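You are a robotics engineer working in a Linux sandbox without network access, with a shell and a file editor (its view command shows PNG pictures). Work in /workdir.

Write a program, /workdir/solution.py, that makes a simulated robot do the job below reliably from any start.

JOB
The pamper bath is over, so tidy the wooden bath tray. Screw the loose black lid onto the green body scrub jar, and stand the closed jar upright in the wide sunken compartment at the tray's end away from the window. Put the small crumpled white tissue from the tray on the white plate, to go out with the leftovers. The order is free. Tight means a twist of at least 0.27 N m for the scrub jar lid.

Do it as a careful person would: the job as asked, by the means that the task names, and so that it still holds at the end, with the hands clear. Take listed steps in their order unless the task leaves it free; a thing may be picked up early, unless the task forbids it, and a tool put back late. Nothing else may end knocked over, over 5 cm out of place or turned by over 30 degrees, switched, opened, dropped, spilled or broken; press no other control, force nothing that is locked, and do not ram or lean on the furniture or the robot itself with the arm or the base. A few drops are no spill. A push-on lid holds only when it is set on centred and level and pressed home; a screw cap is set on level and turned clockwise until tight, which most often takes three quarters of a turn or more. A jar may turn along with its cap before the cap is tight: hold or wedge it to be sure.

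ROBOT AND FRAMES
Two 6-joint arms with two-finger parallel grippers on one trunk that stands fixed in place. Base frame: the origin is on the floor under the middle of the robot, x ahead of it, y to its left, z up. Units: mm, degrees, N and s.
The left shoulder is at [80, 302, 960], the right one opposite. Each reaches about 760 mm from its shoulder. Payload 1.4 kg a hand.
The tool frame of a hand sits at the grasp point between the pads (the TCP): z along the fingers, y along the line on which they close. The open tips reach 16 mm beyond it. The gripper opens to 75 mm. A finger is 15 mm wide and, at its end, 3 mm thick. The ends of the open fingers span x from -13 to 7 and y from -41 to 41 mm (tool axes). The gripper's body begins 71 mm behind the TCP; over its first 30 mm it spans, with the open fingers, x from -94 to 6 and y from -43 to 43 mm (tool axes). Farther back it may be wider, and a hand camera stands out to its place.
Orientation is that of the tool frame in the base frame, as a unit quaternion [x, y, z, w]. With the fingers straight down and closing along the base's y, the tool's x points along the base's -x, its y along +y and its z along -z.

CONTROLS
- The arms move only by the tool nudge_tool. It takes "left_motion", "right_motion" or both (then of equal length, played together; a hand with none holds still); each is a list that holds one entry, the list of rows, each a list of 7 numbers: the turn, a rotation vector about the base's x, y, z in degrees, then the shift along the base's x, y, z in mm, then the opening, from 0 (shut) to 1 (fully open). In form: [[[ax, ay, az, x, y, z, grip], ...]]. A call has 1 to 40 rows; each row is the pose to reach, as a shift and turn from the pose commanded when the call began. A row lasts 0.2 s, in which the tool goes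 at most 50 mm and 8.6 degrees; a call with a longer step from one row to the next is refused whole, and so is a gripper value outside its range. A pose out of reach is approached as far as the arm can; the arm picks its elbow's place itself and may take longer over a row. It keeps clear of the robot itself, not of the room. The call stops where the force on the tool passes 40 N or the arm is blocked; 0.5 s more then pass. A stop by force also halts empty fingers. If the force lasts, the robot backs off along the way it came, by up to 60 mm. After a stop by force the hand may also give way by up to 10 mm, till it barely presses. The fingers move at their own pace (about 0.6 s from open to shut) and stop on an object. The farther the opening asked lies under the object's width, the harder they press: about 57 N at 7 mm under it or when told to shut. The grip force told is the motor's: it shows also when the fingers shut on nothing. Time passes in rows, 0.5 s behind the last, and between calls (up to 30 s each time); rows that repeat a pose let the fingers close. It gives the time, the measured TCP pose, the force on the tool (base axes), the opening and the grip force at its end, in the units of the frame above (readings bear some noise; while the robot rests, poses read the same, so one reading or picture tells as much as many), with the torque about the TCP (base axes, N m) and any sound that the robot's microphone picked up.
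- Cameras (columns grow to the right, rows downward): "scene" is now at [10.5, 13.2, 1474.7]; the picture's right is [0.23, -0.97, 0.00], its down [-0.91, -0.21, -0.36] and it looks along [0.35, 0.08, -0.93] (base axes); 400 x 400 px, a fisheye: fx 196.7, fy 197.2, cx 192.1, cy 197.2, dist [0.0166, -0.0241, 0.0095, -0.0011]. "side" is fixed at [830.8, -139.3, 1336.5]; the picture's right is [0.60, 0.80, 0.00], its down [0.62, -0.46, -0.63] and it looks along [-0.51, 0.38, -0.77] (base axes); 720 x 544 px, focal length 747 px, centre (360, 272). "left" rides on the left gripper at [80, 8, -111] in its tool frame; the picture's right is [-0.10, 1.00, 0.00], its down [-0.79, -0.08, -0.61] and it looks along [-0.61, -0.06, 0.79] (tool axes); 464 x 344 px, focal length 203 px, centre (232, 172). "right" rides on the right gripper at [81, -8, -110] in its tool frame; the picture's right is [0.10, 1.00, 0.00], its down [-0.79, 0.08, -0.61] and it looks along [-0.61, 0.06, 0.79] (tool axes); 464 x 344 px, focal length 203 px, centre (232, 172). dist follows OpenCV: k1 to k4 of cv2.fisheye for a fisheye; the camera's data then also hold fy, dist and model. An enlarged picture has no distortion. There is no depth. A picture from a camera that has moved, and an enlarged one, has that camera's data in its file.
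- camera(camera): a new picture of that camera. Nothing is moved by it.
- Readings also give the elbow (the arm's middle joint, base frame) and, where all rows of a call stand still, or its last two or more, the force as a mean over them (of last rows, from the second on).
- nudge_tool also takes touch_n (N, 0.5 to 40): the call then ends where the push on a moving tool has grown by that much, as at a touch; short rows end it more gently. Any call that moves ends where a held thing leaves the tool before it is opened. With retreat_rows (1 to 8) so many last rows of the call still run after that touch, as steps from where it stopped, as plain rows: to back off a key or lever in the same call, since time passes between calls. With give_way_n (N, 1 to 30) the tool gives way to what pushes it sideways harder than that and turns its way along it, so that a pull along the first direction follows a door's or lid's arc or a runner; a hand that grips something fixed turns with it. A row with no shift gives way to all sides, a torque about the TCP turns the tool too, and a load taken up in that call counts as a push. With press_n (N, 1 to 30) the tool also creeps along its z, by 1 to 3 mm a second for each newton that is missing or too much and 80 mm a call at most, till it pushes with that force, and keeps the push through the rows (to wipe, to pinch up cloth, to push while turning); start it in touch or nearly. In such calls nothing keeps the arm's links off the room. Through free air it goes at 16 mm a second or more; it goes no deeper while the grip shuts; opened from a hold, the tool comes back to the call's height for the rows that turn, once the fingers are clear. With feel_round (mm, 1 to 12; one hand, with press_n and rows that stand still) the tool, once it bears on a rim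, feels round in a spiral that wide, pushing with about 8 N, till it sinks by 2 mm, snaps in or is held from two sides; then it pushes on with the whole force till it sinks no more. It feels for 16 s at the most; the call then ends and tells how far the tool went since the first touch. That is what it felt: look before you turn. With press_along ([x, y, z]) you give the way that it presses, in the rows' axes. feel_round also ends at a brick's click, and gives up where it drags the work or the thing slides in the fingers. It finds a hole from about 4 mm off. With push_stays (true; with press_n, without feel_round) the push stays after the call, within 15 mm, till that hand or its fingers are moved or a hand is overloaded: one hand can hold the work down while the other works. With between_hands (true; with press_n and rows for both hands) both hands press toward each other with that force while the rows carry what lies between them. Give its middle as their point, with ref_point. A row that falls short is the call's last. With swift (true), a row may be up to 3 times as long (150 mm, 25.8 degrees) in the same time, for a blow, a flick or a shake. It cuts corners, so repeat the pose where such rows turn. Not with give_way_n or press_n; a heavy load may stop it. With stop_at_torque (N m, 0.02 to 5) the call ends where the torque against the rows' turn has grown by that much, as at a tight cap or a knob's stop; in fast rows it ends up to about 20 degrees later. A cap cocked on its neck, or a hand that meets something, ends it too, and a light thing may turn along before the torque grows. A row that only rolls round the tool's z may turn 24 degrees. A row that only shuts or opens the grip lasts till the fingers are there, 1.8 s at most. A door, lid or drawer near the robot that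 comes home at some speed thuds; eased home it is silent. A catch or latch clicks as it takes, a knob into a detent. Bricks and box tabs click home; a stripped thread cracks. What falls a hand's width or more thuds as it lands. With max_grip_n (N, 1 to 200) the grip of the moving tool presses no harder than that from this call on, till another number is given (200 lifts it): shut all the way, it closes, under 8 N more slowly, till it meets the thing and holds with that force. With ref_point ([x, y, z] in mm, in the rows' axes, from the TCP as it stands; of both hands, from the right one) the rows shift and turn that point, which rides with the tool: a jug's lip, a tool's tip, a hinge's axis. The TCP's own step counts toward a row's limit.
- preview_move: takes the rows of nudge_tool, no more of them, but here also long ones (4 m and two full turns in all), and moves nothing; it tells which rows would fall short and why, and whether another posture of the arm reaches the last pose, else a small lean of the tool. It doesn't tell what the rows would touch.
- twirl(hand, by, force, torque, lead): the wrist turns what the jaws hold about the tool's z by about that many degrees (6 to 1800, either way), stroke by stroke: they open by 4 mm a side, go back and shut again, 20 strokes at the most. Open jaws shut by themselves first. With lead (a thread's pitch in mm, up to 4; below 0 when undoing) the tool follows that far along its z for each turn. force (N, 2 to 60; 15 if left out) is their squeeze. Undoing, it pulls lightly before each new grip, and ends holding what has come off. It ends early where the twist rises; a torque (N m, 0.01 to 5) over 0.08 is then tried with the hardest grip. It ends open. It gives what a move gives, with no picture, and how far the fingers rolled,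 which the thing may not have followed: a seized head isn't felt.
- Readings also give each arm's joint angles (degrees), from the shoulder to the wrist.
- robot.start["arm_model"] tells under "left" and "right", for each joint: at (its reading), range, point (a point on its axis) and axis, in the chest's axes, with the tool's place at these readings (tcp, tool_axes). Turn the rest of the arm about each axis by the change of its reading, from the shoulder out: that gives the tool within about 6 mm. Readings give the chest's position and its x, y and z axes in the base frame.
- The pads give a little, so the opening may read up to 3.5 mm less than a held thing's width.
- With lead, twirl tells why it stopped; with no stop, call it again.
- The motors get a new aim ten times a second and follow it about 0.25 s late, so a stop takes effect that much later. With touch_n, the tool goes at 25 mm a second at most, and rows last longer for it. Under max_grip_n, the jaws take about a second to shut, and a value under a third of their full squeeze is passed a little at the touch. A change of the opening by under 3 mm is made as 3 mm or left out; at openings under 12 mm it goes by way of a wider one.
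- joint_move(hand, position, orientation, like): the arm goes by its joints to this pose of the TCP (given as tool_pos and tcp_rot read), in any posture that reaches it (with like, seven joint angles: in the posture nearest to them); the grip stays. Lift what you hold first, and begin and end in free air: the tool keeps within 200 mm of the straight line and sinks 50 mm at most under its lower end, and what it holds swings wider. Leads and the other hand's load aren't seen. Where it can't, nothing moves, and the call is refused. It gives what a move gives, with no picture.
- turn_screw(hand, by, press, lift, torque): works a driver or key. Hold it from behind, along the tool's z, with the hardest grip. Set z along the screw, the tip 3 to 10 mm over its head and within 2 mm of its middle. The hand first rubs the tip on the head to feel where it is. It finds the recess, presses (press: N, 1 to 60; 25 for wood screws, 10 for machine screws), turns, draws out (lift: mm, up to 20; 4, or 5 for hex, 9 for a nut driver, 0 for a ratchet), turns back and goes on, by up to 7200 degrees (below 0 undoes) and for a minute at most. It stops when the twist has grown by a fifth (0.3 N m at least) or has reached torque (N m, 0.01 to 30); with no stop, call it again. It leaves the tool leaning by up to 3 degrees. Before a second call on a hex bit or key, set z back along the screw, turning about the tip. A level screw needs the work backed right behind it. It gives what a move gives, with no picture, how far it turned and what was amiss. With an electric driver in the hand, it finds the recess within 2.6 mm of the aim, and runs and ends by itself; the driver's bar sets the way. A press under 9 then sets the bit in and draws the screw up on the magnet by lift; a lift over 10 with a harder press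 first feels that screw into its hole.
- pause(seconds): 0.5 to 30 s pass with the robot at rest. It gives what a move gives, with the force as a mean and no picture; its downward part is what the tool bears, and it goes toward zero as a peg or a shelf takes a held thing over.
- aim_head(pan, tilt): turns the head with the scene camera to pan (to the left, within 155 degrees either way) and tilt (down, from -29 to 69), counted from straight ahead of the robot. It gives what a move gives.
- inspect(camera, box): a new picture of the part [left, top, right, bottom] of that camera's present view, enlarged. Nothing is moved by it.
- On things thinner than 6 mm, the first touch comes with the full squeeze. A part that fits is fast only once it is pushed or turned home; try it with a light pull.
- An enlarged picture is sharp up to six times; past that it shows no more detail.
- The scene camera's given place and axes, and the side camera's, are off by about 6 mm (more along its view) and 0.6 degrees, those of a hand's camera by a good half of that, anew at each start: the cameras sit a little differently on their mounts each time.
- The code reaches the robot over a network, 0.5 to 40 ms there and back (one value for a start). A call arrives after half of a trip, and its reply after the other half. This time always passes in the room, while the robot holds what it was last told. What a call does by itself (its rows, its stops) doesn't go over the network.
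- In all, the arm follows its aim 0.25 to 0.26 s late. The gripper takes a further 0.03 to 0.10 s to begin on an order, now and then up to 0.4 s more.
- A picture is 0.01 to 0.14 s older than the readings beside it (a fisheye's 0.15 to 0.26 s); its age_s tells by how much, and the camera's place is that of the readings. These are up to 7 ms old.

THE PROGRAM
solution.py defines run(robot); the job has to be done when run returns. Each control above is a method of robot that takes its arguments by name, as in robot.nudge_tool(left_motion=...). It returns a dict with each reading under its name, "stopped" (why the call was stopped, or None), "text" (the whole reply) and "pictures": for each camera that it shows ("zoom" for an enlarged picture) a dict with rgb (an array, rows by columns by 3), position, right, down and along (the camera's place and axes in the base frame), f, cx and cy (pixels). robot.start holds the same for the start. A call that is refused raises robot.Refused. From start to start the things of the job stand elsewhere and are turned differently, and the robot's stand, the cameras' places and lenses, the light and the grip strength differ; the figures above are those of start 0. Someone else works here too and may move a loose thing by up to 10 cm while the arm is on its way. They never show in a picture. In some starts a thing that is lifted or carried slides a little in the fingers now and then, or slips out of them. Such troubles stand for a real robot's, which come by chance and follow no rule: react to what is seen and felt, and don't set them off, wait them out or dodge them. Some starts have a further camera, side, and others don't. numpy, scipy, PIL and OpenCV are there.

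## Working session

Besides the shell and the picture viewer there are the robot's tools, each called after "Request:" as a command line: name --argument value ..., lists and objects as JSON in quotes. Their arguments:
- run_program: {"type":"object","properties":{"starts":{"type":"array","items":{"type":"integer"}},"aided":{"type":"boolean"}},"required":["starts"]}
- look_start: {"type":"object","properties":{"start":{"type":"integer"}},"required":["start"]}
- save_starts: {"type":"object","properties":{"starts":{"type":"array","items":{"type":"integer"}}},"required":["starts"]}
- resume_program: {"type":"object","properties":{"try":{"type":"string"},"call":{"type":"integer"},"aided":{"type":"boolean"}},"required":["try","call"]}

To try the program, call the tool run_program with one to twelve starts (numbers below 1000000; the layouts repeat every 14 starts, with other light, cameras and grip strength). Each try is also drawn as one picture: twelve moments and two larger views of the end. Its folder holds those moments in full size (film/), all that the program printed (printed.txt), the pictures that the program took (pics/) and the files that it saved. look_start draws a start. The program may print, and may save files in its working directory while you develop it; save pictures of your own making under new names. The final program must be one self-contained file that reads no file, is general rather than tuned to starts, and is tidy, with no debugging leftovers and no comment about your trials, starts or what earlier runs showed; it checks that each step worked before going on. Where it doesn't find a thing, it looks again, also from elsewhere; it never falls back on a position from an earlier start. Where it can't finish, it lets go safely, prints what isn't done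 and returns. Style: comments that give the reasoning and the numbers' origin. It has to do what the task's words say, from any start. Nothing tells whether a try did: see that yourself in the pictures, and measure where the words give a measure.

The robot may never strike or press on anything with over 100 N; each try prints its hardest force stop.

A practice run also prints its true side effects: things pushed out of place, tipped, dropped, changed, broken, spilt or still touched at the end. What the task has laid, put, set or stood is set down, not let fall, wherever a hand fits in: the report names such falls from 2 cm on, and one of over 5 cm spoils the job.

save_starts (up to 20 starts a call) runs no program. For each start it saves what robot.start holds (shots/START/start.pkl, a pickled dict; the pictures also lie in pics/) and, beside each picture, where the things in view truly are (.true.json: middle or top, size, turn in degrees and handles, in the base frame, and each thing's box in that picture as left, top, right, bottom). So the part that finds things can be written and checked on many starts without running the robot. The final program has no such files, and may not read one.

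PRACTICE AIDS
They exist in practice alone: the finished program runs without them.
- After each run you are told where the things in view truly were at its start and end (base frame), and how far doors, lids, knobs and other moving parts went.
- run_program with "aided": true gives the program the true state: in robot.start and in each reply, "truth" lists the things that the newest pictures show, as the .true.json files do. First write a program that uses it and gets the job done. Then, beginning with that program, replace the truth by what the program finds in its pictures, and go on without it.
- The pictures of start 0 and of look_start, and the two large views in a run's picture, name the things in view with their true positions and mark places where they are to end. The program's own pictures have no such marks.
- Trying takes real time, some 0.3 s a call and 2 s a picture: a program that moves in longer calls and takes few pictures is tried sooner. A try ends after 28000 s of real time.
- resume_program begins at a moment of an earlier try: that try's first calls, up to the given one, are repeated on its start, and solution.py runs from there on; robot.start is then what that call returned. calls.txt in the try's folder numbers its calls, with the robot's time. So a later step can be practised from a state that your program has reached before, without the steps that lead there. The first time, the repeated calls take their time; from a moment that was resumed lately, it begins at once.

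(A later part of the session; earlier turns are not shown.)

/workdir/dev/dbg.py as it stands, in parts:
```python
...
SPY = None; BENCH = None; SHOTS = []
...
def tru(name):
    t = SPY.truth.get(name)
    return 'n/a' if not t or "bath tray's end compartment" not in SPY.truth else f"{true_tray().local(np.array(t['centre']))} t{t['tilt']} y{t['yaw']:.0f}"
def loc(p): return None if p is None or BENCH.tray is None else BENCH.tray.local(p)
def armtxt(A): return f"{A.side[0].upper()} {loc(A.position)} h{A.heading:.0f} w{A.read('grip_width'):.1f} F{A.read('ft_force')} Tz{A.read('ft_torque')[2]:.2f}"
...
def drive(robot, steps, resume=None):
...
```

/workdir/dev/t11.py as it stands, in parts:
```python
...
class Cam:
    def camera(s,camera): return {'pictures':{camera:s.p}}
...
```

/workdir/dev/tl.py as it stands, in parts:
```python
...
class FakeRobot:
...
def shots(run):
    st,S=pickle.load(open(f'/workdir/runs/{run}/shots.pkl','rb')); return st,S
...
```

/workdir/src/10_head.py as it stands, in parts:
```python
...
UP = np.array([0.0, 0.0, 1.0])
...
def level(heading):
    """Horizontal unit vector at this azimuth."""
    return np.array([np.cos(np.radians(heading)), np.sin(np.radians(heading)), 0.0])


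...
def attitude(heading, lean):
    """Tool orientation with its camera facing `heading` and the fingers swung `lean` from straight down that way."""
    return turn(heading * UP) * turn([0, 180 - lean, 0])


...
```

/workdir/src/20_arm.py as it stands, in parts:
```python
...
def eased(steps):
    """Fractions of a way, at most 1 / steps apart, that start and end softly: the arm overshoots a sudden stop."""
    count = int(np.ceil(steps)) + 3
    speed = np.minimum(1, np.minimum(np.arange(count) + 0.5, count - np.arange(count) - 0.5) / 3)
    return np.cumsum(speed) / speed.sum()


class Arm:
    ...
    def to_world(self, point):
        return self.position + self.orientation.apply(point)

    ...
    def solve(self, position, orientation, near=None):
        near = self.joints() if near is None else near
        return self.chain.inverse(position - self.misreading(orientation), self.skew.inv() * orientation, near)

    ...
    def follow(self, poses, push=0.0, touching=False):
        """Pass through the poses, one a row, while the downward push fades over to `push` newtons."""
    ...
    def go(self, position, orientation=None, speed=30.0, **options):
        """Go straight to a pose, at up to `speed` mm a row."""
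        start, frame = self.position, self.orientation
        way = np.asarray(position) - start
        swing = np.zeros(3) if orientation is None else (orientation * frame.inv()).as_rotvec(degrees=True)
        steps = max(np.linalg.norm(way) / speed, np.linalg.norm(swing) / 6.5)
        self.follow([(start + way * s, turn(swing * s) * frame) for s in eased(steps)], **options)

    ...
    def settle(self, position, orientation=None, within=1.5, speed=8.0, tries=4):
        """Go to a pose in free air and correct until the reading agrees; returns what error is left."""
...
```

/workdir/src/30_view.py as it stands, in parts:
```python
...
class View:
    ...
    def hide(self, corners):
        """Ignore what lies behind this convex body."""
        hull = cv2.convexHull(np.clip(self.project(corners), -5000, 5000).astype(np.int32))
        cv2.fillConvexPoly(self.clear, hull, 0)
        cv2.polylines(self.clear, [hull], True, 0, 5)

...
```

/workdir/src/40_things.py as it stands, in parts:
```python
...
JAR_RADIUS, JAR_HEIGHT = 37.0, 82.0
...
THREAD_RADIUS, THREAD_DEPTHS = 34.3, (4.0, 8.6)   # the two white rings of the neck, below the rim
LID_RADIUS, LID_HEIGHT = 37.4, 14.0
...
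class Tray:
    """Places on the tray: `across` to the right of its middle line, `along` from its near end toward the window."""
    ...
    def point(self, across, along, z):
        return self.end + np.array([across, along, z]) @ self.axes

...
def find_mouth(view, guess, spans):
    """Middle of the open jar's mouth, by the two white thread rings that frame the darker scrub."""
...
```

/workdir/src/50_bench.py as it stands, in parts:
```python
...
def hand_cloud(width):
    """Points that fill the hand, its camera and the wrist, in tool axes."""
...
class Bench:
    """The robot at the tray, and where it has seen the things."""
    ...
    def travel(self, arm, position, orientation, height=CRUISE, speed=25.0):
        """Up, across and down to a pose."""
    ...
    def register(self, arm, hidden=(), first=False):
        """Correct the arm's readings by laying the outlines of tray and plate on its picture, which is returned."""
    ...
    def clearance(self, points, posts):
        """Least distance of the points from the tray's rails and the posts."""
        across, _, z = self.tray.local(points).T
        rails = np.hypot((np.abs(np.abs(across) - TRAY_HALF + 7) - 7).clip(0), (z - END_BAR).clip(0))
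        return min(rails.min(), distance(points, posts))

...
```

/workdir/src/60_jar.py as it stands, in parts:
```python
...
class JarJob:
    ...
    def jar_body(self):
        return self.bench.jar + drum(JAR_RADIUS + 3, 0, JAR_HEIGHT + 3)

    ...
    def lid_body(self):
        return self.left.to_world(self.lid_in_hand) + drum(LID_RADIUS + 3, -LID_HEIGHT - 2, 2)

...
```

```bash
cd /workdir
cat > dev/r4.py <<'E'
VERBOSE = False
def lid_pose(j, edge, heading, tip):
    frame = attitude(heading, j.lean + tip)
    axis = frame.apply(attitude(0, j.lean).inv().apply(UP))
    return edge + THREAD_RADIUS * np.cross(level(heading + 90), axis) + LID_HEIGHT * axis - frame.apply(j.lid_in_hand), frame
def show(b, tag):
    SPY.camera(camera='left'); print('  ', tag, armtxt(b.left), '| jar', tru('body scrub jar'), 'lid', tru('scrub jar lid'))
def trial(b, j):
    L = b.left; H = 75; f = level(H); s = level(H + 90)
    for n, (ef, es) in enumerate(ERR):
        rim = b.jar + JAR_HEIGHT * UP
        b.travel(L, *lid_pose(j, rim + 20 * UP + 6 * f, H, 0), height=690, speed=15)
        body = j.lid_body()
        view = b.register(L, [j.jar_body(), body]); view.hide(body)
        m, match = find_mouth(view, rim, (16, 16, 0)); b.jar = m - JAR_HEIGHT * UP
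        print('trial', ef, es, 'mouth', loc(m), round(match, 2))
        edge = m + ef * f + es * s - THREAD_RADIUS * f
        L.settle(*lid_pose(j, edge - 14 * f + 10 * UP, H, 20), within=2, tries=3)
        L.settle(*lid_pose(j, edge - 14 * f - 6.5 * UP, H, 20), speed=4, within=1.5, tries=2); show(b, 'down')
        L.go(*lid_pose(j, edge + 8 * f - 6.5 * UP, H, 20), speed=2, touching=True); show(b, 'drag')
        L.follow([lid_pose(j, edge + (8 + 3 * t) * f - 7 * UP, H, 20 * (1 - t)) for t in eased(12)], touching=True); show(b, 'level')
        L.go(L.position - 2 * UP, speed=1.5, push=3.0); show(b, 'push')
        print('   depth', (rim[2] + LID_HEIGHT - L.to_world(j.lid_in_hand)[2]).round(1))
        L.go(L.position - 7 * f, speed=2, touching=True); L.go(L.position + 22 * UP, speed=2); show(b, 'up')
ERR = [(0, 0), (0, -4), (0, 4), (3, -3), (-3, -3), (-3, 3)]
def run(robot):
    drive(robot, [('trial', trial)], resume=('026_start3', 'take_lid'))
    print(' ' * 2500)
E
./build r4
```

```text
937 solution.py
```

Request:
resume_program --try "026_start3" --call 44 --aided true

```text
start 3: the program ran to its end; ended at 66 s after 4 calls; force stops 0; side effects: scrub jar/cap is still touched; picture: runs/032_start3/film.png
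truly, at the start (base frame, mm): body scrub jar middle [448.0, 166.0, 629.0], turned -51.0 degrees; bath tray's end compartment top [403.0, 64.0, 570.0], turned -45.0 degrees; crumpled tissue middle [629.0, 400.0, 604.0], turned -15.0 degrees; snack plate middle [608.0, 238.0, 598.0], turned -45.0 degrees; scrub jar lid middle [516.0, 106.0, 595.0], turned -45.0 degrees; orange slice middle [687.0, 369.0, 733.0], turned -52.0 degrees; wine glass middle [697.0, 380.0, 697.0], turned -45.0 degrees; lime slice middle [698.0, 381.0, 721.0], turned -50.0 degrees; crumpled wrapper middle [595.0, 363.0, 599.0], turned -35.0 degrees; orange slice middle [708.0, 390.0, 722.0], turned -44.0 degrees; chocolate bar middle [656.0, 270.0, 604.0], turned -56.0 degrees; bath tray middle [625.0, 286.0, 580.0], turned -45.0 degrees
truly, at the end (base frame, mm): body scrub jar middle [417.0, 50.0, 611.0], turned -51.0 degrees; bath tray's end compartment top [403.0, 64.0, 570.0], turned -45.0 degrees; crumpled tissue middle [629.0, 400.0, 604.0], turned -15.0 degrees; snack plate middle [608.0, 238.0, 598.0], turned -45.0 degrees; scrub jar lid middle [426.0, 91.0, 679.0], turned 20.0 degrees; cheese slice middle [642.0, 200.0, 606.0], turned -33.0 degrees; cheese slice middle [640.0, 201.0, 602.0], turned -38.0 degrees; chocolate bar middle [656.0, 270.0, 604.0], turned -56.0 degrees; bath tray middle [625.0, 286.0, 580.0], turned -45.0 degrees; crumpled wrapper middle [595.0, 363.0, 599.0], turned -35.0 degrees; orange slice middle [687.0, 369.0, 733.0], turned -52.0 degrees; wine glass middle [697.0, 380.0, 697.0], turned -45.0 degrees; lime slice middle [698.0, 381.0, 721.0], turned -50.0 degrees; make-up cloth middle [814.0, 197.0, 647.0], its own corners [[778.0, 156.0, 594.0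], [860.0, 237.0, 603.0], [848.0, 234.0, 591.0], [762.0, 157.0, 597.0]], 12% lying open; orange slice middle [708.0, 390.0, 722.0], turned -44.0 degrees; wire book rest middle [817.0, 233.0, 667.0], turned to -0.0 degrees (shut 0.0, open 35.0)
truly, parts that move: wire book rest turns from 0 (shut) to 35 (open) degrees: -0 at the start, -0 to -0 on the way, -0 at the end
```

```bash
cd /workdir && grep -v '^ *$' runs/032_start3/printed.txt | cut -c1-220
```

```text
trial 0 0 mouth [ 18.8  87.8 652. ] 0.8
 trial
    L.settle(*lid_pose(j, edge - 14 * f + 10 * UP, H, 20), within=2, tries=3)
    ~~~~~~~~^^^^^^^^^^^^^^^^^^^^^^^^^^^^^^^^^^^^^^^^^^^^^^^^^^^^^^^^^^^^^^^^^
  File "solution.py", line 218, in settle
    self.go(position, orientation, speed)
    ~~~~~~~^^^^^^^^^^^^^^^^^^^^^^^^^^^^^^
  File "solution.py", line 206, in go
    self.follow([(start + way * s, turn(swing * s) * frame) for s in eased(steps)], **options)
    ~~~~~~~~~~~^^^^^^^^^^^^^^^^^^^^^^^^^^^^^^^^^^^^^^^^^^^^^^^^^^^^^^^^^^^^^^^^^^^^^^^^^^^^^^^
  File "solution.py", line 185, in follow
    raise Trouble(f"the {self.side} arm does not reach {position.round()}")
<run_path>.Trouble: the left arm does not reach [406.  33. 690.]
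L [ -0.9 118.3 691.6] h75 w73.7 F[ 4.2 -1.7 -2.4] Tz-0.05 R [ 210.9 -222.1  848.9] h20 w75.1 F[-1.6  0.9  0.1] Tz-0.07
jar [ 19.3  89.1 611. ] t0 y-51 lid [ -3.3 124.5 679. ] t1 y20
```

```bash
cd /workdir && sed -i 's/H = 75/H = -45/' dev/r4.py && ./build r4
```

```text
937 solution.py
```

Request:
resume_program --try "026_start3" --call 44 --aided true

```text
start 3: the program ran to its end; ended at 202 s after 88 calls; force stops 0; side effects: scrub jar/cap is still touched; picture: runs/033_start3/film.png
truly, at the start (base frame, mm): body scrub jar middle [448.0, 166.0, 629.0], turned -51.0 degrees; bath tray's end compartment top [403.0, 64.0, 570.0], turned -45.0 degrees; crumpled tissue middle [629.0, 400.0, 604.0], turned -15.0 degrees; snack plate middle [608.0, 238.0, 598.0], turned -45.0 degrees; scrub jar lid middle [516.0, 106.0, 595.0], turned -45.0 degrees; orange slice middle [687.0, 369.0, 733.0], turned -52.0 degrees; wine glass middle [697.0, 380.0, 697.0], turned -45.0 degrees; lime slice middle [698.0, 381.0, 721.0], turned -50.0 degrees; crumpled wrapper middle [595.0, 363.0, 599.0], turned -35.0 degrees; orange slice middle [708.0, 390.0, 722.0], turned -44.0 degrees; chocolate bar middle [656.0, 270.0, 604.0], turned -56.0 degrees; bath tray middle [625.0, 286.0, 580.0], turned -45.0 degrees
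truly, at the end (base frame, mm): body scrub jar middle [404.0, 55.0, 611.0], turned -69.0 degrees; bath tray's end compartment top [403.0, 63.0, 570.0], turned -45.0 degrees; crumpled tissue middle [629.0, 400.0, 604.0], turned -15.0 degrees; snack plate middle [608.0, 238.0, 598.0], turned -45.0 degrees; scrub jar lid middle [410.0, 52.0, 671.0], turned -100.0 degrees; cheese slice middle [641.0, 200.0, 606.0], turned -34.0 degrees; cheese slice middle [640.0, 201.0, 601.0], turned -39.0 degrees; chocolate bar middle [656.0, 270.0, 604.0], turned -56.0 degrees; bath tray middle [625.0, 286.0, 580.0], turned -45.0 degrees; crumpled wrapper middle [595.0, 363.0, 599.0], turned -35.0 degrees; orange slice middle [689.0, 366.0, 739.0], turned -52.0 degrees; make-up cloth middle [814.0, 197.0, 647.0], its own corners [[778.0, 155.0, 594.0], [860.0, 236.0, 603.0], [848.0, 234.0, 591.0], [762.0, 157.0, 597.0]], 12% lying open; lime slice middle [696.0, 379.0, 721.0], turned -50.0 degrees; wine glass middle [697.0, 380.0, 697.0], turned -45.0 degrees; wire book rest middle [817.0, 233.0, 667.0], turned to -0.0 degrees (shut 0.0, open 35.0)
truly, parts that move: wire book rest turns from 0 (shut) to 35 (open) degrees: -0 at the start, -0 to -0 on the way, -0 at the end
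```

```bash
cd /workdir && grep -v '^ *$' runs/033_start3/printed.txt | cut -c1-220
```

```text
trial 0 0 mouth [ 17.4  88.1 652. ] 0.79
   down L [-10.3  88.9 672.6] h-45 w73.7 F[-3.   1.   3.1] Tz0.10 | jar [ 19.3  89.1 611. ] t0 y-51 lid [  0.2  84.2 664. ] t20 y-102
   drag L [  7.6  90.1 671.6] h-44 w73.7 F[-2.1  2.9  2.7] Tz-0.01 | jar [ 21.4  89.8 611. ] t0 y-55 lid [ 17.2  88.4 663. ] t20 y-101
   level L [ 18.   88.  663.7] h-45 w73.7 F[-4.1  3.1  2.4] Tz0.02 | jar [ 24.2  88.4 611. ] t1 y-55 lid [ 24.9  89.1 651. ] t1 y-100
   push L [ 17.7  88.  663.3] h-45 w73.7 F[-0.9  1.7  6.5] Tz0.01 | jar [ 24.2  88.4 611. ] t1 y-55 lid [ 24.9  89.1 651. ] t1 y-100
   depth 7.6
   up L [ 15.3  89.7 684.3] h-45 w73.7 F[ 1.5 -2.3 -1.7] Tz-0.01 | jar [ 14.3  87.  611. ] t0 y-55 lid [ 22.1  89.1 671. ] t1 y-100
trial 0 -4 mouth [ 12.8  85.7 652. ] 0.78
   down L [-14.9  82.  672.7] h-45 w73.7 F[-1.2 -0.3 -1.9] Tz0.05 | jar [ 14.3  87.  611. ] t0 y-55 lid [ -4.   78.5 664. ] t20 y-102
   drag L [  2.   85.7 672.9] h-44 w73.7 F[-1.3  3.1  2.8] Tz-0.03 | jar [ 17.2  87.  611. ] t0 y-58 lid [ 12.2  84.9 664. ] t20 y-101
   level L [ 15.1  82.8 664.1] h-45 w73.7 F[-3.5  3.5  3. ] Tz0.00 | jar [ 22.1  84.9 611. ] t1 y-60 lid [ 22.1  84.9 651. ] t1 y-100
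   push L [ 14.9  83.1 663.8] h-45 w73.7 F[-3.4  2.7  5.6] Tz-0.01 | jar [ 22.1  84.9 611. ] t1 y-60 lid [ 22.1  84.9 651. ] t1 y-100
   depth 7.1
   up L [ 14.6  85.3 686.8] h-45 w73.4 F[ 2.4 -2.  -2.6] Tz0.03 | jar [ 12.2  83.5 611. ] t0 y-60 lid [ 22.1  84.9 673. ] t1 y-100
trial 0 4 mouth [ 10.3  81.8 652. ] 0.82
   down L [-15.9  85.3 673.2] h-45 w73.4 F[-1.7  0.8 -0.2] Tz-0.01 | jar [ 12.2  83.5 611. ] t0 y-60 lid [ -5.5  82.8 664. ] t21 y-102
   drag L [ -1.   85.4 670.5] h-45 w73.4 F[-4.1  3.2  1.7] Tz-0.08 | jar [ 12.2  83.5 611. ] t0 y-60 lid [  8.7  84.2 661. ] t19 y-101
   level L [ 10.   84.7 664.9] h-45 w73.4 F[-3.7  2.6  2.7] Tz-0.04 | jar [ 16.5  84.9 612. ] t2 y-58 lid [ 16.5  86.3 652. ] t2 y-100
   push L [  9.7  84.5 664.5] h-45 w73.4 F[ 0.9 -0.4  6.6] Tz0.00 | jar [ 16.5  84.9 612. ] t2 y-58 lid [ 17.2  85.6 652. ] t2 y-100
   depth 6.4
   up L [  9.2  86.4 686.2] h-45 w73.4 F[ 2.7 -2.7 -3.3] Tz-0.02 | jar [  8.7  84.2 611. ] t0 y-58 lid [ 17.2  85.6 673. ] t2 y-100
trial 3 -3 mouth [  6.8  82.5 652. ] 0.81
   down L [-18.3  79.4 673.2] h-45 w73.4 F[-2.   0.8  2.9] Tz0.07 | jar [  8.7  84.2 611. ] t0 y-58 lid [ -7.6  76.4 664. ] t20 y-103
   drag L [ -1.3  82.5 670.2] h-44 w73.4 F[-2.1  2.5  3.1] Tz0.01 | jar [ 13.6  83.5 611. ] t0 y-65 lid [  9.4  82.1 661. ] t20 y-101
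   level L [ 10.   81.6 664.1] h-45 w73.4 F[-3.9  2.9  3.2] Tz-0.02 | jar [ 16.5  83.5 612. ] t2 y-66 lid [ 17.2  84.2 651. ] t2 y-100
   push L [  9.8  81.4 663.8] h-45 w73.4 F[-2.9  2.8  7.3] Tz-0.07 | jar [ 16.5  83.5 612. ] t1 y-66 lid [ 17.2  84.2 651. ] t2 y-100
   depth 7.1
   up L [  8.3  84.  685.2] h-44 w73.4 F[ 2.5 -2.4 -2.7] Tz0.03 | jar [ 10.1  82.8 611. ] t0 y-66 lid [ 15.8  84.2 672. ] t1 y-100
trial -3 -3 mouth [  8.   81.6 652. ] 0.81
   down L [-22.9  78.4 672.4] h-45 w73.4 F[-2.1  0.1  2.4] Tz0.00 | jar [ 10.1  82.8 611. ] t0 y-66 lid [-12.5  75.7 664. ] t20 y-102
   drag L [ -5.1  80.9 671.5] h-44 w73.4 F[-2.3  2.4  3. ] Tz-0.02 | jar [ 13.6  83.5 611. ] t0 y-71 lid [  5.9  79.9 662. ] t20 y-101
   level L [  9.   81.8 664.2] h-45 w73.4 F[-2.9  2.5  1.6] Tz0.00 | jar [ 16.5  83.5 612. ] t1 y-74 lid [ 15.8  84.2 651. ] t1 y-100
   push L [  9.   82.2 663.8] h-45 w73.4 F[-1.3  1.1  6. ] Tz0.00 | jar [ 16.5  83.5 612. ] t1 y-74 lid [ 16.5  83.5 651. ] t1 y-100
   depth 7.1
   up L [  8.6  84.2 685.4] h-45 w73.4 F[ 2.6 -3.  -2.2] Tz0.02 | jar [ 10.8  83.5 611. ] t0 y-74 lid [ 16.5  83.5 672. ] t1 y-100
trial -3 3 mouth [  8.7  82.  652. ] 0.82
   down L [-22.8  84.7 672.9] h-45 w73.4 F[-1.3  1.1  1.4] Tz0.02 | jar [ 10.8  83.5 611. ] t0 y-74 lid [-11.1  81.3 664. ] t20 y-102
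   drag L [ -2.9  84.8 671.7] h-45 w73.4 F[-1.9  2.2  2. ] Tz-0.04 | jar [ 10.8  83.5 611. ] t0 y-74 lid [  8.   83.5 663. ] t20 y-102
   level L [  6.9  83.3 664.6] h-45 w73.4 F[-3.5  2.7  3.4] Tz0.01 | jar [ 13.6  84.9 611. ] t0 y-68 lid [ 13.6  84.9 652. ] t3 y-100
   push L [  7.1  83.4 664.2] h-45 w73.4 F[-3.2  1.5  6.5] Tz0.01 | jar [ 13.6  84.9 611. ] t1 y-68 lid [ 15.   84.9 652. ] t2 y-100
   depth 6.7
   up L [  5.5  85.9 684.7] h-45 w73.4 F[ 1.8 -1.8 -1.7] Tz-0.02 | jar [  6.6  83.5 611. ] t0 y-69 lid [ 12.9  85.6 671. ] t2 y-100
== trial call 132 t201.8 L [  5.5  85.9 684.7] h-45 w73.4 F[ 1.8 -1.8 -1.7] Tz-0.02 | jar [  6.6  83.5 611. ] t0 y-69 lid [ 12.9  85.6 671. ] t2 y-100
```

```bash
cd /workdir
cd dev; cat > u4.py <<'E'
from tl import *
import shape
from scipy.spatial import cKDTree
st,S=shots('026_start3'); B=Bench(FakeRobot(st)); L=B.left
for k in (0,1,2):
  B.tray=tt=Tray(np.array([589.8+35.36*k,320.8-35.36*k,0])-402.8*level(45),45); B.plate=tt.point(22,357,605); B.glass=tt.point(-16,521,590)
  posts=B.posts()+[(tt.point(0,88,0),37,570,652)]
  for lean in (12,18,24,30,36):
    out=[]
    for h in (-50,-35,-20,-5,10,25):
      fr=attitude(h,lean); g=tt.point(50,199,607)+4*level(h); q=L.solve(g,fr,L.chain.at)
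      c=min(B.clearance(g+d*level(h)+fr.apply(hand_cloud(75)),posts) for d in (0,-32))
      out.append(f"{h}: q4 {-1 if q is None else q[2]:3.0f} c{c:3.0f}")
    print(k,lean,' | '.join(out))
  for lean in (5,12,18,24):
    print('  jar',lean,[ (lambda q: -1 if q is None else round(q[2]))(L.solve(tt.point(a,l,z),attitude(-45,lean),L.chain.at)) for a,l,z in ((-38,206,673),(0,88,655),(10,190,770))])
rel=np.arange(-100,21,10); print(rel)
for ll in (18,24,30,36):
  for rl in (84,88,94):
    tree=cKDTree(attitude(0,rl).apply(shape.HR)+[-20,0,16])
    print(ll,rl,np.array([tree.query(attitude(a,ll).apply(shape.HL)+[0,0,90]-3*level(a))[0].min() for a in rel]).astype(int))
E
python3 u4.py
```

```text
0 12 -50: q4  76 c 12 | -35: q4  77 c 11 | -20: q4  77 c 14 | -5: q4  76 c 14 | 10: q4  76 c 13 | 25: q4  76 c 13
0 18 -50: q4  85 c 11 | -35: q4  86 c  8 | -20: q4  86 c  9 | -5: q4  86 c 15 | 10: q4  85 c 13 | 25: q4  83 c 13
0 24 -50: q4  92 c 11 | -35: q4  94 c  6 | -20: q4  94 c  5 | -5: q4  94 c  4 | 10: q4  92 c  3 | 25: q4  89 c  3
0 30 -50: q4  98 c 10 | -35: q4 101 c  5 | -20: q4 101 c  1 | -5: q4 100 c -3 | 10: q4  98 c-12 | 25: q4  94 c-12
0 36 -50: q4 104 c 10 | -35: q4 106 c  4 | -20: q4 107 c -3 | -5: q4 106 c -8 | 10: q4 103 c-20 | 25: q4  98 c-20
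  jar 5 [100, 101, 87]
  jar 12 [108, 110, 97]
  jar 18 [114, 117, 104]
  jar 24 [120, 123, 111]
1 12 -50: q4  53 c 12 | -35: q4  54 c 11 | -20: q4  54 c 14 | -5: q4  53 c 14 | 10: q4  53 c 13 | 25: q4  53 c 13
1 18 -50: q4  66 c 11 | -35: q4  67 c  8 | -20: q4  67 c  9 | -5: q4  67 c 15 | 10: q4  65 c 13 | 25: q4  63 c 13
1 24 -50: q4  75 c 11 | -35: q4  77 c  6 | -20: q4  78 c  5 | -5: q4  77 c  4 | 10: q4  74 c  3 | 25: q4  70 c  3
1 30 -50: q4  83 c 10 | -35: q4  86 c  5 | -20: q4  86 c  1 | -5: q4  85 c -3 | 10: q4  82 c-12 | 25: q4  77 c-12
1 36 -50: q4  90 c 10 | -35: q4  93 c  4 | -20: q4  93 c -3 | -5: q4  92 c -8 | 10: q4  88 c-20 | 25: q4  82 c-20
  jar 5 [84, 83, 68]
  jar 12 [94, 94, 80]
  jar 18 [101, 102, 89]
  jar 24 [108, 109, 97]
2 12 -50: q4  -1 c 12 | -35: q4  -1 c 11 | -20: q4  -1 c 14 | -5: q4  -1 c 14 | 10: q4  -1 c 13 | 25: q4  -1 c 13
2 18 -50: q4  33 c 11 | -35: q4  35 c  8 | -20: q4  36 c  9 | -5: q4  34 c 15 | 10: q4  30 c 13 | 25: q4  18 c 13
2 24 -50: q4  52 c 11 | -35: q4  55 c  6 | -20: q4  55 c  5 | -5: q4  53 c  4 | 10: q4  49 c  3 | 25: q4  42 c  3
2 30 -50: q4  64 c 10 | -35: q4  67 c  5 | -20: q4  67 c  1 | -5: q4  65 c -3 | 10: q4  60 c-12 | 25: q4  52 c-12
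2 36 -50: q4  72 c 10 | -35: q4  76 c  4 | -20: q4  76 c -3 | -5: q4  74 c -8 | 10: q4  69 c-20 | 25: q4  60 c-20
  jar 5 [64, 61, 36]
  jar 12 [77, 75, 58]
  jar 18 [86, 85, 70]
  jar 24 [94, 94, 81]
[-100  -90  -80  -70  -60  -50  -40  -30  -20  -10    0   10   20]
18 84 [21 19 16 14 14 14 13 14 18 22 28 22 18]
18 88 [24 23 19 17 17 16 15 17 20 25 30 25 20]
18 94 [27 27 23 22 22 20 19 21 24 28 33 28 24]
24 84 [21 21 17 15 15 14 13 15 19 15 15 15 19]
24 88 [24 23 19 18 18 16 15 18 21 24 23 23 21]
24 94 [28 27 24 23 22 20 20 22 25 30 34 30 25]
30 84 [19 21 17 15 15 14 13 16 20  5  4  4 12]
30 88 [23 23 20 19 18 16 16 19 22  9  8  8 17]
30 94 [28 27 24 23 22 20 20 23 26 22 21 21 26]
36 84 [18 20 17 16 15 13 14 17 11  1  0  0  4]
36 88 [23 23 21 19 18 16 16 20 13  3  0  1 11]
36 94 [28 28 25 23 21 20 21 24 16  8  6  6 16]
```

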